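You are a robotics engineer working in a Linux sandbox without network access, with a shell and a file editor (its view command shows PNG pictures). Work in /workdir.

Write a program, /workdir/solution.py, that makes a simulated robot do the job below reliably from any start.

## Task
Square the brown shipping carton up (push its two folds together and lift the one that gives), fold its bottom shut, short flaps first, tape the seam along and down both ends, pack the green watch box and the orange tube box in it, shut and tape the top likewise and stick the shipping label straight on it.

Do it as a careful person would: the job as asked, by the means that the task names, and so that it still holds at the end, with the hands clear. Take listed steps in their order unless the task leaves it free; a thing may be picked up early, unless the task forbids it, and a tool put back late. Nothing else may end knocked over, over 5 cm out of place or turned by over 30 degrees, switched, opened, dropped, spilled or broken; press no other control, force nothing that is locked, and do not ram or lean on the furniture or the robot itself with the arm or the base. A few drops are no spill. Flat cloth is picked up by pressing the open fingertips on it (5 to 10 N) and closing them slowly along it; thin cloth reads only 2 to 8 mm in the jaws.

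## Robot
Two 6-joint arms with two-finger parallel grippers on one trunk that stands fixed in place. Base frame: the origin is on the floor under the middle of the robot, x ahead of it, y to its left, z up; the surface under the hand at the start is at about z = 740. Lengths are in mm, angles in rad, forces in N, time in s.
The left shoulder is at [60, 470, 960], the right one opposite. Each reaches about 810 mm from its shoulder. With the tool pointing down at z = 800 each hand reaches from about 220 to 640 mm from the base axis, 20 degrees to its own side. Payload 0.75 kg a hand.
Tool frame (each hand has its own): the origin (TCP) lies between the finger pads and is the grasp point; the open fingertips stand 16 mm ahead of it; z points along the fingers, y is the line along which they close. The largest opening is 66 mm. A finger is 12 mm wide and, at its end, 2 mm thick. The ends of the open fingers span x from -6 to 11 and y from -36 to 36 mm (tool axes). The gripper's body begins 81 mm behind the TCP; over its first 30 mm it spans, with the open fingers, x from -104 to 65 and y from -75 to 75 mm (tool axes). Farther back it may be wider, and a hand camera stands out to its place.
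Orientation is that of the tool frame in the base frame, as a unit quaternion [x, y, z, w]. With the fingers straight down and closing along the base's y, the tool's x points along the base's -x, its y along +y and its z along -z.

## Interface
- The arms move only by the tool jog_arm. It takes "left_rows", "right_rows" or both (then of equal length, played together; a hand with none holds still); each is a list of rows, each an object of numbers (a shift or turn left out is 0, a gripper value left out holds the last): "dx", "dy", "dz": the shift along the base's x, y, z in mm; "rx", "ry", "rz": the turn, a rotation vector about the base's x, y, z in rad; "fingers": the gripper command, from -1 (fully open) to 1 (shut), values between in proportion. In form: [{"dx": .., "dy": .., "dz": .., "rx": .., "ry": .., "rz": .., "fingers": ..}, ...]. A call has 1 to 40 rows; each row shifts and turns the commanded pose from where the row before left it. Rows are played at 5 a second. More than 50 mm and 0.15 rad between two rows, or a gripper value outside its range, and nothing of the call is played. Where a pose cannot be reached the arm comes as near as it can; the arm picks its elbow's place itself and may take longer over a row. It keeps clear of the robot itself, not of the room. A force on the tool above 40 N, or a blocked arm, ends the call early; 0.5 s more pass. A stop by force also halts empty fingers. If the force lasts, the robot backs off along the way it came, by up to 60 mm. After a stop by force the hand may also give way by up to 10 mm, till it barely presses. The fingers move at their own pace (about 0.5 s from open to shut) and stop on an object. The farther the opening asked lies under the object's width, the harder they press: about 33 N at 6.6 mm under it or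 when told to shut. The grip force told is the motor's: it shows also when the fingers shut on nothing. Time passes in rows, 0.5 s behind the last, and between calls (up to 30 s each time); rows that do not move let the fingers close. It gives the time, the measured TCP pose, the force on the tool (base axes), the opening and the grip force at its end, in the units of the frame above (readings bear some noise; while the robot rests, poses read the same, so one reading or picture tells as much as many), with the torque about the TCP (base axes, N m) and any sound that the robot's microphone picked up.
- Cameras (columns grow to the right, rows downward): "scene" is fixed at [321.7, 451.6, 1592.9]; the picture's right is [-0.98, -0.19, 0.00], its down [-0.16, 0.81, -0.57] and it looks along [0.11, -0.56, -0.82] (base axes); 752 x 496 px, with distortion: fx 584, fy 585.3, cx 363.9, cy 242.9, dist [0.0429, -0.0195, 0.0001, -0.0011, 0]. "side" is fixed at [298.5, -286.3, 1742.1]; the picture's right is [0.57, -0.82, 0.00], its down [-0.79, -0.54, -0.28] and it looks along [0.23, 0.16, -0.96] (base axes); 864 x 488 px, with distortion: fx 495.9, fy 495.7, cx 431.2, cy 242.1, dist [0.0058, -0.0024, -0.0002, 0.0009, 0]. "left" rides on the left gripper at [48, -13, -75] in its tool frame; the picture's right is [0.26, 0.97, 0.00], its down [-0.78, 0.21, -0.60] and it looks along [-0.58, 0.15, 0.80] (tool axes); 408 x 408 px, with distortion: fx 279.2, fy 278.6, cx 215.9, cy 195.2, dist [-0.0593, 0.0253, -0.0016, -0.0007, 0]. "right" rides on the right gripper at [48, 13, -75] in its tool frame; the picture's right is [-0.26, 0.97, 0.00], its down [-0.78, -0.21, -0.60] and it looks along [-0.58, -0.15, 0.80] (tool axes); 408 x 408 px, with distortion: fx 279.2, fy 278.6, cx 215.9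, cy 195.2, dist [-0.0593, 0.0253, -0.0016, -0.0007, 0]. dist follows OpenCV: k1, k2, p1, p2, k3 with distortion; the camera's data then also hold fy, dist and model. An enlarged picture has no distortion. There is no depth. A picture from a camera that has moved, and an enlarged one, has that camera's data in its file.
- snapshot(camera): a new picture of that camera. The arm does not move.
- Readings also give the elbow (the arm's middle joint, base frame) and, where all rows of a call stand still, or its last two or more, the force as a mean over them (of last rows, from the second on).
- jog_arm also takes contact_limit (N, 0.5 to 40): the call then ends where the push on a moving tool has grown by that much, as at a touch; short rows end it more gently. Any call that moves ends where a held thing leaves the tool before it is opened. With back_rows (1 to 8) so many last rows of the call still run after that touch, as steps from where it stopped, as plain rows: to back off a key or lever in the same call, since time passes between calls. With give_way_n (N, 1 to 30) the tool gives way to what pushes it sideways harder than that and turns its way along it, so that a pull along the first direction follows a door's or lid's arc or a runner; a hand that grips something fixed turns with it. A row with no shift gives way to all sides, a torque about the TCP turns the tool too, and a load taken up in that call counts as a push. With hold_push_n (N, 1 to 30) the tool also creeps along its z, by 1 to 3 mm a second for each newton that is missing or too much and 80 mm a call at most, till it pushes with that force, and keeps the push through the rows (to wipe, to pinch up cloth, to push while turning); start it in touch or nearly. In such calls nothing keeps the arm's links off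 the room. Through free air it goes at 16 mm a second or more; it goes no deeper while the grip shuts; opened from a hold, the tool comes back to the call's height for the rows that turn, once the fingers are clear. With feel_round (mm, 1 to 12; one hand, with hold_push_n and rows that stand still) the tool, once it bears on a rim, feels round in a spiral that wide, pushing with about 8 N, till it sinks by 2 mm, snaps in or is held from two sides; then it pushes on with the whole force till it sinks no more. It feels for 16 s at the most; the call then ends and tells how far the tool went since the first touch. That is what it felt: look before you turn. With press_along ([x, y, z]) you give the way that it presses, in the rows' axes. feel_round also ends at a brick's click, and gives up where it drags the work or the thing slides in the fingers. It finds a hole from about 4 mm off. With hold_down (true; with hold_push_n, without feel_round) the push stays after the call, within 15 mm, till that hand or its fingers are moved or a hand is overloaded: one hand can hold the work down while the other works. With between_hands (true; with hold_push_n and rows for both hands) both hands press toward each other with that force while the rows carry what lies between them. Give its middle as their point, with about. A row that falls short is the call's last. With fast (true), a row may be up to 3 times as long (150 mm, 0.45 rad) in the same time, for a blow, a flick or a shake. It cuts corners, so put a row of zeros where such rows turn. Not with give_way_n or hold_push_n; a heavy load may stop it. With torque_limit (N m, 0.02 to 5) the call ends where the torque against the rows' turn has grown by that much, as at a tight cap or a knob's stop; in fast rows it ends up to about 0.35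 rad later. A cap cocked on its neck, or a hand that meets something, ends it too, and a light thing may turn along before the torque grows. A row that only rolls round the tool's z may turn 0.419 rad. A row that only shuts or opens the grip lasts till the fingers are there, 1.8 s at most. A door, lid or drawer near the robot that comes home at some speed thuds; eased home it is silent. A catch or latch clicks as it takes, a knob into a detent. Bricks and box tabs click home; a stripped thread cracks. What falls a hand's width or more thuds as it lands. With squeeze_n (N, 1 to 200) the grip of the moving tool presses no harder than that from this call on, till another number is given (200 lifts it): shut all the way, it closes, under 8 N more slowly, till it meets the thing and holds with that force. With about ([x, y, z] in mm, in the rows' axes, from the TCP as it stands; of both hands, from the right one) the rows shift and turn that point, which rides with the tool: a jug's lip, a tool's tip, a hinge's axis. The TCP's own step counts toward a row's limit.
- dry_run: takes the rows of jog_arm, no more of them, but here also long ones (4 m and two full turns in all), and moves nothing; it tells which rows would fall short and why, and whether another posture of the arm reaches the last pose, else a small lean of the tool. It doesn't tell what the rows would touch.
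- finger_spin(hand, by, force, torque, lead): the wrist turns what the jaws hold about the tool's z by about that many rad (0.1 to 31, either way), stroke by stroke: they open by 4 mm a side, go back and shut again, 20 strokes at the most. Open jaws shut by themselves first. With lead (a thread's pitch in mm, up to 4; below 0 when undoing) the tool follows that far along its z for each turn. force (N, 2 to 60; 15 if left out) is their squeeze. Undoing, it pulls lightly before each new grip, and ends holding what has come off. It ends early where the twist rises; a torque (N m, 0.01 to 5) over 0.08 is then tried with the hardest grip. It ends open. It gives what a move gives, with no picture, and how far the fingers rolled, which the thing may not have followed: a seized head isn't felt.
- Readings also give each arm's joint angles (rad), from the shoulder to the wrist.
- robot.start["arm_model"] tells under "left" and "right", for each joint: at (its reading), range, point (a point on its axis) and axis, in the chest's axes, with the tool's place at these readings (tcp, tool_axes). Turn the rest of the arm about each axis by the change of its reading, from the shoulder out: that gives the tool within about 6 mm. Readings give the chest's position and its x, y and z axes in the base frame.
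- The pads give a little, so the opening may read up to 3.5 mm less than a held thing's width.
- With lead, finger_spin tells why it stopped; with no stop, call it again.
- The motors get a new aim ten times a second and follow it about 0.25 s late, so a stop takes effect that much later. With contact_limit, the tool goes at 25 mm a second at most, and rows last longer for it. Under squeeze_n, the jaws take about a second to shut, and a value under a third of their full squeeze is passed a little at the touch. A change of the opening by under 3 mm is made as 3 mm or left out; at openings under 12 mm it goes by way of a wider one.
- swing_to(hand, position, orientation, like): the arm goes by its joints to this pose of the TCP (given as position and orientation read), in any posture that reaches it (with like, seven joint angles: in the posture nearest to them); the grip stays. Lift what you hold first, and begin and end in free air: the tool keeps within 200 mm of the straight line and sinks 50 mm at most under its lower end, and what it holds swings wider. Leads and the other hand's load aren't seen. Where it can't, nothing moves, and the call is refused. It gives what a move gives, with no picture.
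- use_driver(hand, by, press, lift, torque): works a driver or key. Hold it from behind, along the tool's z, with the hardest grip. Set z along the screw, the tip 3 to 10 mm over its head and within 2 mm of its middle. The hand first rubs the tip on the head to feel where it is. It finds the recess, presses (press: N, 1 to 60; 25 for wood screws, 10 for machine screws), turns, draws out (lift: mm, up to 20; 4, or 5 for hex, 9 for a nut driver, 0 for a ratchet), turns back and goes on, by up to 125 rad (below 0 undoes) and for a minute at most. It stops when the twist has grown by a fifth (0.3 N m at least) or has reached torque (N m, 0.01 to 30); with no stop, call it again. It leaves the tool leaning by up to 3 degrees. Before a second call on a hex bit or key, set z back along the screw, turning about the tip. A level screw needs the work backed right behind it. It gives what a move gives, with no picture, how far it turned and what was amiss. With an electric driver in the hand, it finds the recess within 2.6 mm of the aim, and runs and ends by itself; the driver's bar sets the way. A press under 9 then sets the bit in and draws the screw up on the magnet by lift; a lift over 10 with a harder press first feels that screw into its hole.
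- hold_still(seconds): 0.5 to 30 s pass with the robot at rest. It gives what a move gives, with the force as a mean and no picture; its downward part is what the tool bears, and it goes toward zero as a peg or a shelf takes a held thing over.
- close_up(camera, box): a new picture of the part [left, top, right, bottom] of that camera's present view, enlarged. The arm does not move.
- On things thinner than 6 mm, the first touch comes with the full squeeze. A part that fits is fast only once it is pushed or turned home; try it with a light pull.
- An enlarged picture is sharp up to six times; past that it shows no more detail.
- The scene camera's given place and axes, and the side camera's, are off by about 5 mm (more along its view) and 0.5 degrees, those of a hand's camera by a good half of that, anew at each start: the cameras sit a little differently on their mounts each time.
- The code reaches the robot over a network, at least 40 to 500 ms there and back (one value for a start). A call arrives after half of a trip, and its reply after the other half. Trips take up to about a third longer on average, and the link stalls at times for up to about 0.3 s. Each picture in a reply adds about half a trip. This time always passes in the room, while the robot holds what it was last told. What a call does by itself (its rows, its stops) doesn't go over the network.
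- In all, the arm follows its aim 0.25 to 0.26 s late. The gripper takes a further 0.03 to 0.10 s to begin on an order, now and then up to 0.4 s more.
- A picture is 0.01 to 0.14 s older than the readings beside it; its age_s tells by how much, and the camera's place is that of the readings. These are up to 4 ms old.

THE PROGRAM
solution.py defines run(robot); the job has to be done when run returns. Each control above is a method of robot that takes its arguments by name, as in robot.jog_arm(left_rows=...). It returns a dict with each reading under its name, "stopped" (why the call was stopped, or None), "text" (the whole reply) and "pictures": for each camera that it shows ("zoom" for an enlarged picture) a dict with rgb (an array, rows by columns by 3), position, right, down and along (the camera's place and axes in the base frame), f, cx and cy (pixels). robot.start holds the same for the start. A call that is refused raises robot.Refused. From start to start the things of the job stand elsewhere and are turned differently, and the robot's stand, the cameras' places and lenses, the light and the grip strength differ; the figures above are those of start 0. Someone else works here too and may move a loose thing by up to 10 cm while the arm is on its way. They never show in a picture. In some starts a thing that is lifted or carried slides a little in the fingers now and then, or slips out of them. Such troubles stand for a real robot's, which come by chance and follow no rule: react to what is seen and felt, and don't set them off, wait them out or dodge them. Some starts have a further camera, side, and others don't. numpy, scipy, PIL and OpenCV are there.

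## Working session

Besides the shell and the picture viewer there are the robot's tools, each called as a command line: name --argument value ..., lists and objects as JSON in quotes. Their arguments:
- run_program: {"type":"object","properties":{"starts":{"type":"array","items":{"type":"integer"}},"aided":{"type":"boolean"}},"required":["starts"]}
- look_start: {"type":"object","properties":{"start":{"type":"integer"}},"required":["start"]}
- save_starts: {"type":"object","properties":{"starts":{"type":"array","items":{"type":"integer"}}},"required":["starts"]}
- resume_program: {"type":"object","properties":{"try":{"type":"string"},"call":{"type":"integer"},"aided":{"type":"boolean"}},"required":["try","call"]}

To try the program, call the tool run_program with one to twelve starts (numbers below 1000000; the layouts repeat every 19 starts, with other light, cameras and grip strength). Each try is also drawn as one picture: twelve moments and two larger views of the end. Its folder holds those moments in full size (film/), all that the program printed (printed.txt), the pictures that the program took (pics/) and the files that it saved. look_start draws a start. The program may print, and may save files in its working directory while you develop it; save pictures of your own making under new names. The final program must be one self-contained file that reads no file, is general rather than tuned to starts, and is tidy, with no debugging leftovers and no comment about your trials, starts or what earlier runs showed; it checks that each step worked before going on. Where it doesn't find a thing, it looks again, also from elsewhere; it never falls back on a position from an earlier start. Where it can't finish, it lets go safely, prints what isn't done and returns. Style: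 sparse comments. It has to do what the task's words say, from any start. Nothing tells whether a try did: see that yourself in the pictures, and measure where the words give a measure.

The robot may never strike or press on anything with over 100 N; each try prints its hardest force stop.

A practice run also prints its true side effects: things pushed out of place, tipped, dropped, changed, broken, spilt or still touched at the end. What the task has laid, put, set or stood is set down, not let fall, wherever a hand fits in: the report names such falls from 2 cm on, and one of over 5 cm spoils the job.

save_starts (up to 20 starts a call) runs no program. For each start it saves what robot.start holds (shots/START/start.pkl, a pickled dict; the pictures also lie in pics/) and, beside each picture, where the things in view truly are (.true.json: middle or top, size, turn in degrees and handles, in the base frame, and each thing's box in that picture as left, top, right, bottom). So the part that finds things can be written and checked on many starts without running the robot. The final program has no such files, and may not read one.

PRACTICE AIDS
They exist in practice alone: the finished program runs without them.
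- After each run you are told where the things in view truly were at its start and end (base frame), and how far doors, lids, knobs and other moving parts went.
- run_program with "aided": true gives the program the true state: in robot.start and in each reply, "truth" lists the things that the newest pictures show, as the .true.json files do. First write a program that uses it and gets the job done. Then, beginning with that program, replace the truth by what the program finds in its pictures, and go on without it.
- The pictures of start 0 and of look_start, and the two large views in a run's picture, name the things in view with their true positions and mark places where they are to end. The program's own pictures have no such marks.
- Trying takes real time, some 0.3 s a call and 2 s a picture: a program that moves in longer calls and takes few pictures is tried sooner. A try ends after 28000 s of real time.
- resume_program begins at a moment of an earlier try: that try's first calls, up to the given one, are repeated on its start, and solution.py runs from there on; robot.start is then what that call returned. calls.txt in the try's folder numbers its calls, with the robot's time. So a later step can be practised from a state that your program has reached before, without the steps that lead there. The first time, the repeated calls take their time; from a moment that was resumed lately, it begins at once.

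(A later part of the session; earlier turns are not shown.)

run_program --starts '[111,114,117,120,121,122,123,124,125,126]' --aided true

```text
start 111: the program ran to its end; ended at 1399 s after 744 calls; force stops 0; side effects: none; picture: runs/098_start111/film.png
truly, at the start (base frame, mm): brown shipping carton middle [376.0, -72.0, 742.0], turned -76.0 degrees; green watch box middle [322.0, 195.0, 770.0], turned 47.0 degrees; brown shipping carton inside top [330.0, -84.0, 818.0], turned -76.0 degrees; orange tube box middle [447.0, 209.0, 768.0], turned 47.0 degrees; shipping label middle [577.0, 234.0, 815.0], turned -104.0 degrees; brown shipping carton left wall middle [369.0, -43.0, 748.0], turned to 2.0 degrees (shut 90.0, open 0.0); brown shipping carton left bottom flap middle [284.0, -65.0, 748.0], turned to 0.0 degrees (shut 90.0, open 0.0); brown shipping carton front bottom flap middle [288.0, -95.0, 742.0], turned to 0.0 degrees (shut 90.0, open 0.0); brown shipping carton left top flap middle [453.0, -21.0, 748.0], turned to 0.0 degrees (shut 90.0, open 0.0); brown shipping carton front top flap middle [465.0, -50.0, 742.0], turned to 0.0 degrees (shut 90.0, open 0.0); brown shipping carton back wall middle [414.0, -218.0, 751.0], turned to 178.0 degrees (shut 90.0, open 0.0); brown shipping carton back bottom flap middle [325.0, -240.0, 751.0], turned to 0.0 degrees (shut 90.0, open 0.0); brown shipping carton back top flap middle [502.0, -195.0, 751.0], turned to 0.0 degrees (shut 90.0, open 0.0); order board middle [361.0, 232.0, 744.0], turned -90.0 degrees; label feeder middle [602.0, 228.0, 777.0], turned -104.0 degrees; red tape gun middle [440.0, -417.0, 769.0], turned 7.0 degrees
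truly, at the end (base frame, mm): brown shipping carton middle [363.0, -29.0, 795.0], turned -1.0 degrees; green watch box middle [366.0, -126.0, 764.0], turned 91.0 degrees; brown shipping carton inside top [362.0, -106.0, 748.0], turned -1.0 degrees; orange tube box middle [366.0, -116.0, 804.0], turned -89.0 degrees; shipping label middle [362.0, -69.0, 850.0], turned -90.0 degrees; brown shipping carton back top flap middle [366.0, -144.0, 848.0], turned to 90.2 degrees (shut 90.0, open 0.0); brown shipping carton back wall middle [366.0, -183.0, 795.0], turned to 92.0 degrees (shut 90.0, open 0.0); red tape gun middle [443.0, -420.0, 769.0], turned 7.0 degrees; brown shipping carton left top flap middle [295.0, -104.0, 843.0], turned to 91.5 degrees (shut 90.0, open 0.0); brown shipping carton right top flap middle [433.0, -108.0, 842.0], turned to 93.9 degrees (shut 90.0, open 0.0); order board middle [361.0, 232.0, 744.0], turned -90.0 degrees; brown shipping carton front top flap middle [362.0, -67.0, 848.0], turned to 90.4 degrees (shut 90.0, open 0.0); brown shipping carton left wall middle [257.0, -104.0, 795.0], turned to 88.0 degrees (shut 90.0, open 0.0); brown shipping carton back bottom flap middle [366.0, -144.0, 742.0], turned to 90.0 degrees (shut 90.0, open 0.0); brown shipping carton right wall middle [471.0, -107.0, 795.0], turned to 88.0 degrees (shut 90.0, open 0.0); brown shipping carton left bottom flap middle [295.0, -104.0, 745.0], turned to 89.7 degrees (shut 90.0, open 0.0)
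truly, parts that move: brown shipping carton left wall turns from 90 (shut) to 0 (open) degrees: 2 at the start, 2 to 135 on the way, 88 at the end; brown shipping carton left bottom flap turns from 90 (shut) to 0 (open) degrees: 0 at the start, 0 to 165.5 on the way, 89.7 at the end; brown shipping carton front bottom flap turns from 90 (shut) to 0 (open) degrees: 0 at the start, -4 to 90.4 on the way, 90 at the end; brown shipping carton left top flap turns from 90 (shut) to 0 (open) degrees: 0 at the start, 0 to 166.6 on the way, 91.5 at the end; brown shipping carton front top flap turns from 90 (shut) to 0 (open) degrees: 0 at the start, -65.6 to 90.4 on the way, 90.4 at the end; brown shipping carton back wall turns from 90 (shut) to 0 (open) degrees: 178 at the start, 45 to 178 on the way, 92 at the end; brown shipping carton back bottom flap turns from 90 (shut) to 0 (open) degrees: 0 at the start, -91.5 to 90.4 on the way, 90 at the end; brown shipping carton back top flap turns from 90 (shut) to 0 (open) degrees: 0 at the start, -73 to 90.5 on the way, 90.2 at the end

start 114: the program ran to its end; ended at 1125 s after 798 calls; force stops 0; side effects: none; picture: runs/098_start114/film.png
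truly, at the start (base frame, mm): brown shipping carton middle [430.0, -148.0, 742.0], turned -90.0 degrees; green watch box middle [455.0, 100.0, 770.0], turned -77.0 degrees; brown shipping carton inside top [383.0, -148.0, 818.0], turned -90.0 degrees; orange tube box middle [483.0, 223.0, 768.0], turned 162.0 degrees; shipping label middle [604.0, 140.0, 815.0], turned -90.0 degrees; brown shipping carton left wall middle [430.0, -118.0, 748.0], turned to 2.0 degrees (shut 90.0, open 0.0); brown shipping carton left bottom flap middle [343.0, -118.0, 748.0], turned to 0.0 degrees (shut 90.0, open 0.0); brown shipping carton front bottom flap middle [339.0, -148.0, 742.0], turned to 0.0 degrees (shut 90.0, open 0.0); brown shipping carton left top flap middle [517.0, -117.0, 748.0], turned to 0.0 degrees (shut 90.0, open 0.0); brown shipping carton front top flap middle [522.0, -147.0, 742.0], turned to 0.0 degrees (shut 90.0, open 0.0); brown shipping carton back wall middle [431.0, -298.0, 751.0], turned to 178.0 degrees (shut 90.0, open 0.0); brown shipping carton back bottom flap middle [340.0, -298.0, 751.0], turned to 0.0 degrees (shut 90.0, open 0.0); brown shipping carton back top flap middle [523.0, -297.0, 751.0], turned to 0.0 degrees (shut 90.0, open 0.0); order board middle [420.0, 170.0, 744.0], turned -90.0 degrees; label feeder middle [630.0, 140.0, 777.0], turned -90.0 degrees; red tape gun middle [495.0, -510.0, 769.0], turned 10.0 degrees
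truly, at the end (base frame, mm): brown shipping carton middle [393.0, -25.0, 795.0], turned 4.0 degrees; green watch box middle [396.0, -120.0, 764.0], turned -86.0 degrees; brown shipping carton inside top [398.0, -101.0, 748.0], turned 4.0 degrees; orange tube box middle [393.0, -111.0, 804.0], turned 93.0 degrees; shipping label middle [393.0, -62.0, 850.0], turned -86.0 degrees; brown shipping carton back top flap middle [399.0, -140.0, 848.0], turned to 90.1 degrees (shut 90.0, open 0.0); brown shipping carton left top flap middle [329.0, -107.0, 844.0], turned to 90.0 degrees (shut 90.0, open 0.0); brown shipping carton back wall middle [402.0, -178.0, 795.0], turned to 89.4 degrees (shut 90.0, open 0.0); brown shipping carton left wall middle [291.0, -109.0, 795.0], turned to 90.6 degrees (shut 90.0, open 0.0); red tape gun middle [497.0, -511.0, 769.0], turned 10.0 degrees; brown shipping carton right top flap middle [466.0, -96.0, 844.0], turned to 90.0 degrees (shut 90.0, open 0.0); brown shipping carton front top flap middle [396.0, -63.0, 848.0], turned to 90.3 degrees (shut 90.0, open 0.0); order board middle [420.0, 170.0, 744.0], turned -90.0 degrees; brown shipping carton back bottom flap middle [399.0, -140.0, 742.0], turned to 90.0 degrees (shut 90.0, open 0.0); brown shipping carton left bottom flap middle [329.0, -106.0, 745.0], turned to 89.7 degrees (shut 90.0, open 0.0)
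truly, parts that move: brown shipping carton left wall turns from 90 (shut) to 0 (open) degrees: 2 at the start, 2 to 135 on the way, 90.6 at the end; brown shipping carton left bottom flap turns from 90 (shut) to 0 (open) degrees: 0 at the start, 0 to 165.5 on the way, 89.7 at the end; brown shipping carton front bottom flap turns from 90 (shut) to 0 (open) degrees: 0 at the start, -5.5 to 90.3 on the way, 90 at the end; brown shipping carton left top flap turns from 90 (shut) to 0 (open) degrees: 0 at the start, 0 to 164.6 on the way, 90 at the end; brown shipping carton front top flap turns from 90 (shut) to 0 (open) degrees: 0 at the start, -69.1 to 90.3 on the way, 90.3 at the end; brown shipping carton back wall turns from 90 (shut) to 0 (open) degrees: 178 at the start, 45 to 178 on the way, 89.4 at the end; brown shipping carton back bottom flap turns from 90 (shut) to 0 (open) degrees: 0 at the start, -86.5 to 90.3 on the way, 90 at the end; brown shipping carton back top flap turns from 90 (shut) to 0 (open) degrees: 0 at the start, -72 to 90.3 on the way, 90.1 at the end

start 117: the program ran to its end; ended at 1416 s after 827 calls; force stops 0; side effects: none; picture: runs/098_start117/film.png
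truly, at the start (base frame, mm): brown shipping carton middle [448.0, -181.0, 742.0], turned -62.0 degrees; green watch box middle [355.0, 156.0, 770.0], turned 29.0 degrees; brown shipping carton inside top [406.0, -203.0, 818.0], turned -62.0 degrees; orange tube box middle [484.0, 79.0, 768.0], turned -121.0 degrees; shipping label middle [621.0, 72.0, 815.0], turned -90.0 degrees; brown shipping carton left bottom flap middle [357.0, -195.0, 748.0], turned to 0.0 degrees (shut 90.0, open 0.0); brown shipping carton front bottom flap middle [367.0, -223.0, 742.0], turned to 0.0 degrees (shut 90.0, open 0.0); brown shipping carton left wall middle [434.0, -154.0, 748.0], turned to 2.0 degrees (shut 90.0, open 0.0); brown shipping carton back bottom flap middle [437.0, -356.0, 751.0], turned to 0.0 degrees (shut 90.0, open 0.0); brown shipping carton back wall middle [518.0, -313.0, 751.0], turned to 178.0 degrees (shut 90.0, open 0.0); brown shipping carton left top flap middle [511.0, -113.0, 748.0], turned to 0.0 degrees (shut 90.0, open 0.0); brown shipping carton front top flap middle [529.0, -138.0, 742.0], turned to 0.0 degrees (shut 90.0, open 0.0); order board middle [425.0, 120.0, 744.0], turned -106.0 degrees; brown shipping carton back top flap middle [599.0, -271.0, 751.0], turned to 0.0 degrees (shut 90.0, open 0.0)
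truly, at the end (base frame, mm): brown shipping carton middle [397.0, -27.0, 795.0], turned 1.0 degrees; green watch box middle [398.0, -121.0, 764.0], turned 89.0 degrees; brown shipping carton inside top [398.0, -104.0, 748.0], turned 1.0 degrees; orange tube box middle [398.0, -110.0, 804.0], turned 91.0 degrees; shipping label middle [395.0, -65.0, 851.0], turned -90.0 degrees; order board middle [425.0, 120.0, 744.0], turned -106.0 degrees; red tape gun middle [485.0, -575.0, 769.0], turned 12.0 degrees
truly, parts that move: brown shipping carton left bottom flap turns from 90 (shut) to 0 (open) degrees: 0 at the start, 0 to 167.7 on the way, 89.7 at the end; brown shipping carton front bottom flap turns from 90 (shut) to 0 (open) degrees: 0 at the start, -3.6 to 90 on the way, 90 at the end; brown shipping carton left wall turns from 90 (shut) to 0 (open) degrees: 2 at the start, 2 to 135 on the way, 89.4 at the end; brown shipping carton back bottom flap turns from 90 (shut) to 0 (open) degrees: 0 at the start, -55.3 to 90.6 on the way, 90 at the end; brown shipping carton back wall turns from 90 (shut) to 0 (open) degrees: 178 at the start, 45 to 178 on the way, 90.6 at the end; brown shipping carton left top flap turns from 90 (shut) to 0 (open) degrees: 0 at the start, 0 to 166.6 on the way, 90 at the end; brown shipping carton front top flap turns from 90 (shut) to 0 (open) degrees: 0 at the start, -69.1 to 89.8 on the way, 89.8 at the end; brown shipping carton back top flap turns from 90 (shut) to 0 (open) degrees: 0 at the start, -74.2 to 90.5 on the way, 90.3 at the end

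start 120: the program ran to its end; ended at 1249 s after 769 calls; force stops 0; side effects: none; picture: runs/098_start120/film.png
truly, at the start (base frame, mm): brown shipping carton middle [486.0, -38.0, 742.0], turned -92.0 degrees; green watch box middle [337.0, 223.0, 770.0], turned -167.0 degrees; brown shipping carton inside top [439.0, -36.0, 818.0], turned -92.0 degrees; orange tube box middle [499.0, 169.0, 768.0], turned 73.0 degrees; shipping label middle [604.0, 190.0, 815.0], turned -90.0 degrees; order board middle [420.0, 220.0, 744.0], turned -90.0 degrees; label feeder middle [630.0, 190.0, 777.0], turned -90.0 degrees; brown shipping carton front bottom flap middle [394.0, -34.0, 742.0], turned to 0.0 degrees (shut 90.0, open 0.0); brown shipping carton left bottom flap middle [399.0, -4.0, 748.0], turned to 0.0 degrees (shut 90.0, open 0.0); brown shipping carton back bottom flap middle [389.0, -184.0, 751.0], turned to 0.0 degrees (shut 90.0, open 0.0); brown shipping carton left wall middle [487.0, -8.0, 748.0], turned to 2.0 degrees (shut 90.0, open 0.0); brown shipping carton right bottom flap middle [392.0, -214.0, 744.0], turned to -0.0 degrees (shut 90.0, open 0.0); green shorts middle [714.0, 414.0, 773.0], its own corners (two of the hem, then the upper outer ends) [[704.0, 368.0, 741.0], [834.0, 377.0, 741.0], [833.0, 482.0, 746.0], [684.0, 507.0, 742.0]], the middle of its top edge [790.0, 434.0, 741.0], 18% lying open; brown shipping carton left top flap middle [574.0, -11.0, 748.0], turned to 0.0 degrees (shut 90.0, open 0.0); brown shipping carton back wall middle [480.0, -187.0, 751.0], turned to 178.0 degrees (shut 90.0, open 0.0); brown shipping carton right wall middle [479.0, -218.0, 744.0], turned to 2.0 degrees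 (shut 90.0, open 0.0)
truly, at the end (base frame, mm): brown shipping carton middle [394.0, -19.0, 795.0], turned 0.0 degrees; green watch box middle [393.0, -113.0, 765.0], turned 91.0 degrees; brown shipping carton inside top [394.0, -95.0, 748.0], turned 0.0 degrees; orange tube box middle [393.0, -105.0, 805.0], turned -89.0 degrees; shipping label middle [392.0, -58.0, 850.0], turned -89.0 degrees; brown shipping carton back top flap middle [397.0, -134.0, 848.0], turned to 90.2 degrees (shut 90.0, open 0.0); brown shipping carton left top flap middle [327.0, -95.0, 843.0], turned to 91.9 degrees (shut 90.0, open 0.0); brown shipping carton back wall middle [397.0, -172.0, 795.0], turned to 90.9 degrees (shut 90.0, open 0.0); brown shipping carton left wall middle [289.0, -96.0, 795.0], turned to 89.1 degrees (shut 90.0, open 0.0); order board middle [420.0, 220.0, 744.0], turned -90.0 degrees; brown shipping carton front top flap middle [394.0, -57.0, 848.0], turned to 90.4 degrees (shut 90.0, open 0.0); brown shipping carton right top flap middle [464.0, -96.0, 843.0], turned to 91.3 degrees (shut 90.0, open 0.0); brown shipping carton left bottom flap middle [327.0, -95.0, 745.0], turned to 89.7 degrees (shut 90.0, open 0.0); brown shipping carton back bottom flap middle [397.0, -134.0, 742.0], turned to 90.0 degrees (shut 90.0, open 0.0)
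truly, parts that move: brown shipping carton front bottom flap turns from 90 (shut) to 0 (open) degrees: 0 at the start, -4.6 to 90.5 on the way, 90 at the end; brown shipping carton left bottom flap turns from 90 (shut) to 0 (open) degrees: 0 at the start, 0 to 169.2 on the way, 89.7 at the end; brown shipping carton back bottom flap turns from 90 (shut) to 0 (open) degrees: 0 at the start, -87.6 to 90.6 on the way, 90 at the end; brown shipping carton left wall turns from 90 (shut) to 0 (open) degrees: 2 at the start, 2 to 135 on the way, 89.1 at the end; brown shipping carton right bottom flap turns from 90 (shut) to 0 (open) degrees: -0 at the start, -0.1 to 166.4 on the way, 89.7 at the end; brown shipping carton left top flap turns from 90 (shut) to 0 (open) degrees: 0 at the start, 0 to 167.4 on the way, 91.9 at the end; brown shipping carton back wall turns from 90 (shut) to 0 (open) degrees: 178 at the start, 45 to 178 on the way, 90.9 at the end; brown shipping carton right wall turns from 90 (shut) to 0 (open) degrees: 2 at the start, 2 to 135 on the way, 89.1 at the end

start 121: the program ran to its end; ended at 1149 s after 744 calls; force stops 0; side effects: none; picture: runs/098_start121/film.png
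truly, at the start (base frame, mm): brown shipping carton middle [421.0, -81.0, 742.0], turned -68.0 degrees; green watch box middle [308.0, 314.0, 770.0], turned 12.0 degrees; brown shipping carton inside top [377.0, -99.0, 818.0], turned -68.0 degrees; orange tube box middle [452.0, 242.0, 768.0], turned 82.0 degrees; shipping label middle [563.0, 163.0, 815.0], turned -91.0 degrees; order board middle [357.0, 230.0, 744.0], turned -97.0 degrees; brown shipping carton left bottom flap middle [328.0, -86.0, 748.0], turned to 0.0 degrees (shut 90.0, open 0.0); brown shipping carton front bottom flap middle [336.0, -115.0, 742.0], turned to 0.0 degrees (shut 90.0, open 0.0); brown shipping carton left wall middle [409.0, -53.0, 748.0], turned to 2.0 degrees (shut 90.0, open 0.0); brown shipping carton back bottom flap middle [391.0, -254.0, 751.0], turned to 0.0 degrees (shut 90.0, open 0.0); brown shipping carton back wall middle [476.0, -221.0, 751.0], turned to 178.0 degrees (shut 90.0, open 0.0); brown shipping carton left top flap middle [491.0, -21.0, 748.0], turned to 0.0 degrees (shut 90.0, open 0.0); label feeder middle [589.0, 163.0, 777.0], turned -91.0 degrees; brown shipping carton front top flap middle [505.0, -47.0, 742.0], turned to 0.0 degrees (shut 90.0, open 0.0); brown shipping carton back top flap middle [561.0, -187.0, 751.0], turned to 0.0 degrees (shut 90.0, open 0.0); red tape gun middle [435.0, -445.0, 769.0], turned 17.0 degrees
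truly, at the end (base frame, mm): brown shipping carton middle [362.0, -22.0, 795.0], turned 0.0 degrees; green watch box middle [364.0, -116.0, 764.0], turned 91.0 degrees; brown shipping carton inside top [363.0, -98.0, 748.0], turned 0.0 degrees; orange tube box middle [363.0, -105.0, 804.0], turned 92.0 degrees; shipping label middle [362.0, -63.0, 850.0], turned -90.0 degrees; brown shipping carton back top flap middle [366.0, -137.0, 848.0], turned to 90.2 degrees (shut 90.0, open 0.0); brown shipping carton back wall middle [367.0, -175.0, 795.0], turned to 91.3 degrees (shut 90.0, open 0.0); red tape gun middle [441.0, -448.0, 769.0], turned 16.0 degrees; brown shipping carton left top flap middle [296.0, -98.0, 844.0], turned to 89.9 degrees (shut 90.0, open 0.0); brown shipping carton right top flap middle [433.0, -99.0, 844.0], turned to 89.9 degrees (shut 90.0, open 0.0); order board middle [357.0, 230.0, 744.0], turned -97.0 degrees; brown shipping carton front top flap middle [362.0, -60.0, 848.0], turned to 90.2 degrees (shut 90.0, open 0.0); brown shipping carton left wall middle [258.0, -100.0, 795.0], turned to 88.7 degrees (shut 90.0, open 0.0); brown shipping carton back bottom flap middle [366.0, -137.0, 742.0], turned to 90.0 degrees (shut 90.0, open 0.0); brown shipping carton right wall middle [471.0, -98.0, 795.0], turned to 88.7 degrees (shut 90.0, open 0.0); brown shipping carton left bottom flap middle [296.0, -98.0, 745.0], turned to 89.7 degrees (shut 90.0, open 0.0)
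truly, parts that move: brown shipping carton left bottom flap turns from 90 (shut) to 0 (open) degrees: 0 at the start, 0 to 163.8 on the way, 89.7 at the end; brown shipping carton front bottom flap turns from 90 (shut) to 0 (open) degrees: 0 at the start, -5 to 90.4 on the way, 90 at the end; brown shipping carton left wall turns from 90 (shut) to 0 (open) degrees: 2 at the start, 2 to 135 on the way, 88.7 at the end; brown shipping carton back bottom flap turns from 90 (shut) to 0 (open) degrees: 0 at the start, -92.5 to 90.4 on the way, 90 at the end; brown shipping carton back wall turns from 90 (shut) to 0 (open) degrees: 178 at the start, 45 to 178 on the way, 91.3 at the end; brown shipping carton left top flap turns from 90 (shut) to 0 (open) degrees: 0 at the start, 0 to 166.4 on the way, 89.9 at the end; brown shipping carton front top flap turns from 90 (shut) to 0 (open) degrees: 0 at the start, -66.4 to 90.3 on the way, 90.2 at the end; brown shipping carton back top flap turns from 90 (shut) to 0 (open) degrees: 0 at the start, -73.3 to 90.4 on the way, 90.2 at the end

start 122: the program ran to its end; ended at 1476 s after 992 calls; force stops 0; side effects: none; picture: runs/098_start122/film.png
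truly, at the start (base frame, mm): brown shipping carton middle [408.0, -348.0, 742.0], turned 68.0 degrees; green watch box middle [324.0, 153.0, 770.0], turned -9.0 degrees; brown shipping carton inside top [452.0, -366.0, 818.0], turned 68.0 degrees; orange tube box middle [456.0, 17.0, 768.0], turned -176.0 degrees; shipping label middle [566.0, 10.0, 815.0], turned -83.0 degrees; brown shipping carton left top flap middle [316.0, -344.0, 748.0], turned to 0.0 degrees (shut 90.0, open 0.0); brown shipping carton front top flap middle [323.0, -315.0, 742.0], turned to 0.0 degrees (shut 90.0, open 0.0); brown shipping carton left wall middle [397.0, -376.0, 748.0], turned to 2.0 degrees (shut 90.0, open 0.0); brown shipping carton back top flap middle [378.0, -175.0, 751.0], turned to 0.0 degrees (shut 90.0, open 0.0); brown shipping carton back wall middle [463.0, -209.0, 751.0], turned to 178.0 degrees (shut 90.0, open 0.0); brown shipping carton left bottom flap middle [478.0, -408.0, 748.0], turned to 0.0 degrees (shut 90.0, open 0.0); brown shipping carton right top flap middle [393.0, -149.0, 744.0], turned to -0.0 degrees (shut 90.0, open 0.0); brown shipping carton front bottom flap middle [493.0, -382.0, 742.0], turned to 0.0 degrees (shut 90.0, open 0.0); brown shipping carton right wall middle [474.0, -181.0, 744.0], turned to 2.0 degrees (shut 90.0, open 0.0); brown shipping carton back bottom flap middle [548.0, -242.0, 751.0], turned to 0.0 degrees (shut 90.0, open 0.0); brown shipping carton right bottom flap middle [556.0, -213.0, 744.0], turned to -0.0 degrees (shut 90.0, open 0.0)
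truly, at the end (base frame, mm): brown shipping carton middle [364.0, -55.0, 795.0], turned 0.0 degrees; green watch box middle [359.0, -154.0, 767.0], turned 105.0 degrees; brown shipping carton inside top [364.0, -132.0, 748.0], turned 0.0 degrees; orange tube box middle [356.0, -147.0, 807.0], turned 90.0 degrees; shipping label middle [566.0, 10.0, 815.0], turned -83.0 degrees; red tape gun middle [480.0, -775.0, 767.0], turned -17.0 degrees; brown shipping carton back top flap middle [365.0, -178.0, 871.0], turned to 53.3 degrees (shut 90.0, open 0.0)
truly, parts that move: brown shipping carton left top flap turns from 90 (shut) to 0 (open) degrees: 0 at the start, 0 to 166.3 on the way, 88.4 at the end; brown shipping carton front top flap turns from 90 (shut) to 0 (open) degrees: 0 at the start, -65.9 to 87.8 on the way, 50.3 at the end; brown shipping carton left wall turns from 90 (shut) to 0 (open) degrees: 2 at the start, 2 to 135 on the way, 89.8 at the end; brown shipping carton back top flap turns from 90 (shut) to 0 (open) degrees: 0 at the start, -73.1 to 90.4 on the way, 53.3 at the end; brown shipping carton back wall turns from 90 (shut) to 0 (open) degrees: 178 at the start, 45 to 178 on the way, 90.2 at the end; brown shipping carton left bottom flap turns from 90 (shut) to 0 (open) degrees: 0 at the start, 0 to 165.2 on the way, 89.7 at the end; brown shipping carton right top flap turns from 90 (shut) to 0 (open) degrees: -0 at the start, -0 to 169.1 on the way, 90.6 at the end; brown shipping carton front bottom flap turns from 90 (shut) to 0 (open) degrees: 0 at the start, -5.7 to 90 on the way, 90 at the end

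start 123: the program ran to its end; ended at 1321 s after 807 calls; force stops 0; side effects: none; picture: runs/098_start123/film.png
truly, at the start (base frame, mm): brown shipping carton middle [399.0, -127.0, 742.0], turned -52.0 degrees; green watch box middle [382.0, 108.0, 770.0], turned 179.0 degrees; brown shipping carton inside top [362.0, -156.0, 818.0], turned -52.0 degrees; orange tube box middle [473.0, 160.0, 768.0], turned -76.0 degrees; shipping label middle [566.0, 126.0, 815.0], turned -82.0 degrees; order board middle [381.0, 152.0, 744.0], turned -88.0 degrees; brown shipping carton left bottom flap middle [312.0, -156.0, 748.0], turned to 0.0 degrees (shut 90.0, open 0.0); brown shipping carton front bottom flap middle [327.0, -183.0, 742.0], turned to 0.0 degrees (shut 90.0, open 0.0); brown shipping carton left wall middle [381.0, -103.0, 748.0], turned to 2.0 degrees (shut 90.0, open 0.0); brown shipping carton left top flap middle [450.0, -50.0, 748.0], turned to 0.0 degrees (shut 90.0, open 0.0); brown shipping carton back bottom flap middle [418.0, -301.0, 751.0], turned to 0.0 degrees (shut 90.0, open 0.0); brown shipping carton front top flap middle [472.0, -71.0, 742.0], turned to 0.0 degrees (shut 90.0, open 0.0); brown shipping carton back wall middle [491.0, -246.0, 751.0], turned to 178.0 degrees (shut 90.0, open 0.0); label feeder middle [592.0, 130.0, 777.0], turned -82.0 degrees; brown shipping carton right bottom flap middle [440.0, -323.0, 744.0], turned to -0.0 degrees (shut 90.0, open 0.0); brown shipping carton right wall middle [509.0, -270.0, 744.0], turned to 2.0 degrees (shut 90.0, open 0.0)
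truly, at the end (base frame, mm): brown shipping carton middle [368.0, -27.0, 795.0], turned 1.0 degrees; green watch box middle [369.0, -121.0, 764.0], turned 92.0 degrees; brown shipping carton inside top [370.0, -104.0, 748.0], turned 1.0 degrees; orange tube box middle [369.0, -116.0, 804.0], turned -88.0 degrees; shipping label middle [368.0, -68.0, 850.0], turned -89.0 degrees; brown shipping carton back top flap middle [372.0, -143.0, 848.0], turned to 90.4 degrees (shut 90.0, open 0.0); brown shipping carton left top flap middle [302.0, -105.0, 843.0], turned to 92.4 degrees (shut 90.0, open 0.0); brown shipping carton back wall middle [373.0, -181.0, 795.0], turned to 90.7 degrees (shut 90.0, open 0.0); brown shipping carton front top flap middle [369.0, -65.0, 848.0], turned to 89.7 degrees (shut 90.0, open 0.0); brown shipping carton left wall middle [264.0, -106.0, 795.0], turned to 89.3 degrees (shut 90.0, open 0.0); brown shipping carton right top flap middle [439.0, -103.0, 843.0], turned to 91.0 degrees (shut 90.0, open 0.0); order board middle [381.0, 152.0, 744.0], turned -88.0 degrees; brown shipping carton back bottom flap middle [372.0, -143.0, 742.0], turned to 90.0 degrees (shut 90.0, open 0.0); brown shipping carton left bottom flap middle [302.0, -105.0, 745.0], turned to 89.7 degrees (shut 90.0, open 0.0); brown shipping carton right wall middle [477.0, -102.0, 795.0], turned to 89.3 degrees (shut 90.0, open 0.0)
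truly, parts that move: brown shipping carton left bottom flap turns from 90 (shut) to 0 (open) degrees: 0 at the start, 0 to 164.2 on the way, 89.7 at the end; brown shipping carton front bottom flap turns from 90 (shut) to 0 (open) degrees: 0 at the start, -3.7 to 90 on the way, 90 at the end; brown shipping carton left wall turns from 90 (shut) to 0 (open) degrees: 2 at the start, 2 to 135 on the way, 89.3 at the end; brown shipping carton left top flap turns from 90 (shut) to 0 (open) degrees: 0 at the start, 0 to 168.5 on the way, 92.4 at the end; brown shipping carton back bottom flap turns from 90 (shut) to 0 (open) degrees: 0 at the start, -87.2 to 90.5 on the way, 90 at the end; brown shipping carton front top flap turns from 90 (shut) to 0 (open) degrees: 0 at the start, -68.7 to 89.7 on the way, 89.7 at the end; brown shipping carton back wall turns from 90 (shut) to 0 (open) degrees: 178 at the start, 45 to 178 on the way, 90.7 at the end; brown shipping carton right bottom flap turns from 90 (shut) to 0 (open) degrees: -0 at the start, -0 to 167.3 on the way, 89.7 at the end

start 124: the program ran to its end; ended at 1344 s after 768 calls; force stops 0; side effects: none; picture: runs/098_start124/film.png
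truly, at the start (base frame, mm): brown shipping carton middle [384.0, -96.0, 742.0], turned -85.0 degrees; green watch box middle [329.0, 306.0, 770.0], turned -102.0 degrees; brown shipping carton inside top [338.0, -100.0, 818.0], turned -85.0 degrees; orange tube box middle [430.0, 216.0, 768.0], turned -2.0 degrees; shipping label middle [558.0, 194.0, 815.0], turned -77.0 degrees; brown shipping carton left bottom flap middle [295.0, -74.0, 748.0], turned to 0.0 degrees (shut 90.0, open 0.0); brown shipping carton left wall middle [382.0, -66.0, 748.0], turned to 2.0 degrees (shut 90.0, open 0.0); brown shipping carton front bottom flap middle [293.0, -104.0, 742.0], turned to 0.0 degrees (shut 90.0, open 0.0); brown shipping carton left top flap middle [469.0, -59.0, 748.0], turned to 0.0 degrees (shut 90.0, open 0.0); brown shipping carton front top flap middle [475.0, -89.0, 742.0], turned to 0.0 degrees (shut 90.0, open 0.0); brown shipping carton back bottom flap middle [306.0, -254.0, 751.0], turned to 0.0 degrees (shut 90.0, open 0.0); brown shipping carton back wall middle [397.0, -246.0, 751.0], turned to 178.0 degrees (shut 90.0, open 0.0); order board middle [374.0, 269.0, 744.0], turned -81.0 degrees; brown shipping carton back top flap middle [488.0, -238.0, 751.0], turned to 0.0 degrees (shut 90.0, open 0.0); label feeder middle [583.0, 200.0, 777.0], turned -77.0 degrees; red tape gun middle [434.0, -417.0, 769.0], turned 3.0 degrees
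truly, at the end (base frame, mm): brown shipping carton middle [361.0, -22.0, 795.0], turned 0.0 degrees; green watch box middle [362.0, -119.0, 764.0], turned 90.0 degrees; brown shipping carton inside top [360.0, -99.0, 748.0], turned 0.0 degrees; orange tube box middle [366.0, -110.0, 804.0], turned 91.0 degrees; shipping label middle [359.0, -60.0, 850.0], turned -91.0 degrees; brown shipping carton back top flap middle [363.0, -138.0, 848.0], turned to 90.4 degrees (shut 90.0, open 0.0); red tape gun middle [436.0, -417.0, 769.0], turned 3.0 degrees; brown shipping carton back wall middle [362.0, -176.0, 795.0], turned to 91.2 degrees (shut 90.0, open 0.0); brown shipping carton left top flap middle [293.0, -98.0, 843.0], turned to 91.2 degrees (shut 90.0, open 0.0); brown shipping carton right top flap middle [430.0, -100.0, 842.0], turned to 92.7 degrees (shut 90.0, open 0.0); brown shipping carton front top flap middle [360.0, -61.0, 848.0], turned to 89.9 degrees (shut 90.0, open 0.0); order board middle [374.0, 269.0, 744.0], turned -81.0 degrees; brown shipping carton left wall middle [255.0, -99.0, 795.0], turned to 88.8 degrees (shut 90.0, open 0.0); brown shipping carton back bottom flap middle [363.0, -138.0, 742.0], turned to 90.0 degrees (shut 90.0, open 0.0); brown shipping carton right wall middle [468.0, -100.0, 795.0], turned to 88.8 degrees (shut 90.0, open 0.0); brown shipping carton left bottom flap middle [293.0, -98.0, 745.0], turned to 89.7 degrees (shut 90.0, open 0.0)
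truly, parts that move: brown shipping carton left bottom flap turns from 90 (shut) to 0 (open) degrees: 0 at the start, 0 to 166.9 on the way, 89.7 at the end; brown shipping carton left wall turns from 90 (shut) to 0 (open) degrees: 2 at the start, 2 to 135 on the way, 88.8 at the end; brown shipping carton front bottom flap turns from 90 (shut) to 0 (open) degrees: 0 at the start, -4.5 to 90 on the way, 90 at the end; brown shipping carton left top flap turns from 90 (shut) to 0 (open) degrees: 0 at the start, 0 to 167.3 on the way, 91.2 at the end; brown shipping carton front top flap turns from 90 (shut) to 0 (open) degrees: 0 at the start, -65.7 to 89.9 on the way, 89.9 at the end; brown shipping carton back bottom flap turns from 90 (shut) to 0 (open) degrees: 0 at the start, -91.4 to 90.6 on the way, 90 at the end; brown shipping carton back wall turns from 90 (shut) to 0 (open) degrees: 178 at the start, 45 to 178 on the way, 91.2 at the end; brown shipping carton back top flap turns from 90 (shut) to 0 (open) degrees: 0 at the start, -76.1 to 90.6 on the way, 90.4 at the end

start 125: the program ran to its end; ended at 1316 s after 790 calls; force stops 1, the hardest at 40 N; side effects: none; picture: runs/098_start125/film.png
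truly, at the start (base frame, mm): brown shipping carton middle [392.0, -130.0, 742.0], turned -81.0 degrees; green watch box middle [315.0, 183.0, 770.0], turned 113.0 degrees; brown shipping carton inside top [346.0, -137.0, 818.0], turned -81.0 degrees; orange tube box middle [426.0, 151.0, 768.0], turned -100.0 degrees; shipping label middle [511.0, 82.0, 815.0], turned -87.0 degrees; brown shipping carton left wall middle [388.0, -100.0, 748.0], turned to 2.0 degrees (shut 90.0, open 0.0); brown shipping carton back wall middle [415.0, -278.0, 751.0], turned to 178.0 degrees (shut 90.0, open 0.0); brown shipping carton front bottom flap middle [302.0, -144.0, 742.0], turned to 0.0 degrees (shut 90.0, open 0.0); brown shipping carton left bottom flap middle [301.0, -114.0, 748.0], turned to 0.0 degrees (shut 90.0, open 0.0); brown shipping carton back bottom flap middle [325.0, -292.0, 751.0], turned to 0.0 degrees (shut 90.0, open 0.0); brown shipping carton right wall middle [420.0, -308.0, 744.0], turned to 2.0 degrees (shut 90.0, open 0.0); brown shipping carton left top flap middle [474.0, -86.0, 748.0], turned to 0.0 degrees (shut 90.0, open 0.0); brown shipping carton front top flap middle [482.0, -116.0, 742.0], turned to 0.0 degrees (shut 90.0, open 0.0); brown shipping carton back top flap middle [506.0, -264.0, 751.0], turned to 0.0 degrees (shut 90.0, open 0.0); brown shipping carton right bottom flap middle [334.0, -321.0, 744.0], turned to -0.0 degrees (shut 90.0, open 0.0); brown shipping carton right top flap middle [506.0, -294.0, 744.0], turned to -0.0 degrees (shut 90.0, open 0.0)
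truly, at the end (base frame, mm): brown shipping carton middle [364.0, -23.0, 795.0], turned -1.0 degrees; green watch box middle [364.0, -115.0, 764.0], turned -90.0 degrees; brown shipping carton inside top [362.0, -100.0, 748.0], turned -1.0 degrees; orange tube box middle [363.0, -107.0, 804.0], turned -90.0 degrees; shipping label middle [364.0, -61.0, 850.0], turned -90.0 degrees; brown shipping carton back top flap middle [366.0, -138.0, 848.0], turned to 90.1 degrees (shut 90.0, open 0.0); brown shipping carton back wall middle [365.0, -177.0, 795.0], turned to 92.0 degrees (shut 90.0, open 0.0); red tape gun middle [376.0, -549.0, 769.0], turned 6.0 degrees; brown shipping carton left top flap middle [296.0, -97.0, 844.0], turned to 90.0 degrees (shut 90.0, open 0.0); brown shipping carton right top flap middle [433.0, -102.0, 844.0], turned to 90.0 degrees (shut 90.0, open 0.0); brown shipping carton front top flap middle [363.0, -61.0, 848.0], turned to 90.3 degrees (shut 90.0, open 0.0); brown shipping carton left wall middle [258.0, -97.0, 795.0], turned to 88.0 degrees (shut 90.0, open 0.0); order board middle [346.0, 137.0, 744.0], turned -103.0 degrees; brown shipping carton back bottom flap middle [366.0, -138.0, 742.0], turned to 90.0 degrees (shut 90.0, open 0.0); brown shipping carton right wall middle [471.0, -102.0, 795.0], turned to 88.0 degrees (shut 90.0, open 0.0); brown shipping carton left bottom flap middle [296.0, -97.0, 745.0], turned to 89.7 degrees (shut 90.0, open 0.0)
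truly, parts that move: brown shipping carton left wall turns from 90 (shut) to 0 (open) degrees: 2 at the start, 2 to 135 on the way, 88 at the end; brown shipping carton back wall turns from 90 (shut) to 0 (open) degrees: 178 at the start, 45 to 178 on the way, 92 at the end; brown shipping carton front bottom flap turns from 90 (shut) to 0 (open) degrees: 0 at the start, -4.4 to 90.3 on the way, 90 at the end; brown shipping carton left bottom flap turns from 90 (shut) to 0 (open) degrees: 0 at the start, 0 to 165 on the way, 89.7 at the end; brown shipping carton back bottom flap turns from 90 (shut) to 0 (open) degrees: 0 at the start, -89.2 to 90.4 on the way, 90 at the end; brown shipping carton right wall turns from 90 (shut) to 0 (open) degrees: 2 at the start, 2 to 135 on the way, 88 at the end; brown shipping carton left top flap turns from 90 (shut) to 0 (open) degrees: 0 at the start, 0 to 165.8 on the way, 90 at the end; brown shipping carton front top flap turns from 90 (shut) to 0 (open) degrees: 0 at the start, -67.7 to 90.4 on the way, 90.3 at the end

start 126: the program ran to its end; ended at 1251 s after 760 calls; force stops 0; side effects: none; picture: runs/098_start126/film.png
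truly, at the start (base frame, mm): brown shipping carton middle [495.0, -155.0, 742.0], turned -93.0 degrees; green watch box middle [389.0, 143.0, 770.0], turned -154.0 degrees; brown shipping carton inside top [448.0, -153.0, 818.0], turned -93.0 degrees; orange tube box middle [503.0, 274.0, 768.0], turned 94.0 degrees; shipping label middle [628.0, 120.0, 815.0], turned -103.0 degrees; order board middle [433.0, 194.0, 744.0], turned -75.0 degrees; brown shipping carton left bottom flap middle [409.0, -121.0, 748.0], turned to 0.0 degrees (shut 90.0, open 0.0); brown shipping carton front bottom flap middle [404.0, -151.0, 742.0], turned to 0.0 degrees (shut 90.0, open 0.0); brown shipping carton back bottom flap middle [397.0, -301.0, 751.0], turned to 0.0 degrees (shut 90.0, open 0.0); brown shipping carton right bottom flap middle [400.0, -331.0, 744.0], turned to -0.0 degrees (shut 90.0, open 0.0); brown shipping carton left wall middle [496.0, -125.0, 748.0], turned to 2.0 degrees (shut 90.0, open 0.0); brown shipping carton back wall middle [488.0, -305.0, 751.0], turned to 178.0 degrees (shut 90.0, open 0.0); brown shipping carton right wall middle [487.0, -335.0, 744.0], turned to 2.0 degrees (shut 90.0, open 0.0); brown shipping carton left top flap middle [584.0, -129.0, 748.0], turned to 0.0 degrees (shut 90.0, open 0.0); brown shipping carton front top flap middle [586.0, -159.0, 742.0], turned to 0.0 degrees (shut 90.0, open 0.0); label feeder middle [653.0, 114.0, 777.0], turned -103.0 degrees
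truly, at the end (base frame, mm): brown shipping carton middle [393.0, -25.0, 795.0], turned 1.0 degrees; green watch box middle [394.0, -124.0, 764.0], turned 91.0 degrees; brown shipping carton inside top [395.0, -102.0, 748.0], turned 1.0 degrees; orange tube box middle [394.0, -112.0, 804.0], turned 91.0 degrees; shipping label middle [391.0, -66.0, 850.0], turned -89.0 degrees; order board middle [433.0, 194.0, 744.0], turned -75.0 degrees
truly, parts that move: brown shipping carton left bottom flap turns from 90 (shut) to 0 (open) degrees: 0 at the start, 0 to 167.5 on the way, 89.7 at the end; brown shipping carton front bottom flap turns from 90 (shut) to 0 (open) degrees: 0 at the start, -4.5 to 90.3 on the way, 90 at the end; brown shipping carton back bottom flap turns from 90 (shut) to 0 (open) degrees: 0 at the start, -88.4 to 90.9 on the way, 90 at the end; brown shipping carton right bottom flap turns from 90 (shut) to 0 (open) degrees: -0 at the start, -0 to 167.3 on the way, 89.7 at the end; brown shipping carton left wall turns from 90 (shut) to 0 (open) degrees: 2 at the start, 2 to 135 on the way, 90.1 at the end; brown shipping carton back wall turns from 90 (shut) to 0 (open) degrees: 178 at the start, 45 to 178 on the way, 89.9 at the end; brown shipping carton right wall turns from 90 (shut) to 0 (open) degrees: 2 at the start, 2 to 135 on the way, 90.1 at the end; brown shipping carton left top flap turns from 90 (shut) to 0 (open) degrees: 0 at the start, 0 to 164.9 on the way, 91.5 at the end
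```

```bash
cd /workdir; dev/lg 098 "^== end|TROUBLE|GAVE|VISION|TAPE \(False|askew|force on|thud|crack" | cut -c1-170
```

```text
#### 098_start111
  planned ('askew', 0.27133160884829466)
== end t=1399 calls 744 cpu 74
#### 098_start114
  NOTE stopped in row 7 (right hand): the force on the tool changed by as much as was asked; the commanded pose now lies on the row's line, as far along as the tool got
  planned ('askew', 0.3941500301982203)
== end t=1125 calls 798 cpu 81
#### 098_start117
  planned ('askew', -0.813994826544884)
== end t=1416 calls 827 cpu 81
#### 098_start120
  planned ('askew', -0.5426632176965893)
== end t=1249 calls 769 cpu 74
#### 098_start121
  planned ('askew', -1.0853264353931786)
== end t=1149 calls 744 cpu 68
#### 098_start122
  NOTE heard: thud / stopped in row 30 (right hand): the held thing left the tool; the commanded pose is now the measured one
TROUBLE something slipped out of the right hand
TROUBLE something slipped out of the right hand
TROUBLE the gun is not to be seen
TROUBLE the gun is not to be seen
TROUBLE the gun is not to be seen
TROUBLE the right hand has no room
TROUBLE the gun is not to be seen
TROUBLE the gun is not to be seen
TROUBLE the gun is not to be seen
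TROUBLE the gun is not to be seen
GAVE UP the gun is not to be seen
#### 098_start123
TROUBLE the orange box is not in the hand
  planned ('askew', 0.27133160884829466)
== end t=1321 calls 807 cpu 79
#### 098_start124
  NOTE stopped in row 7 (right hand): the force on the tool changed by as much as was asked; the commanded pose now lies on the row's line, as far along as the tool got
  NOTE heard: thud / stopped in row 21 (right hand): the held thing left the tool; the commanded pose is now the measured one
TROUBLE something slipped out of the right hand
  planned ('askew', 0.27133160884829466)
== end t=1344 calls 768 cpu 69
#### 098_start125
  TAPE (False,)
  NOTE stopped in row 3 (right hand): the force on the tool passed its limit at 40 N (the readings are from after the stop); the commanded pose is now the measured one
  planned ('askew', 0.27133160884829466)
== end t=1316 calls 790 cpu 72
#### 098_start126
TROUBLE the carton has been moved
  planned ('askew', -0.27133160884829466)
== end t=1251 calls 760 cpu 74
```

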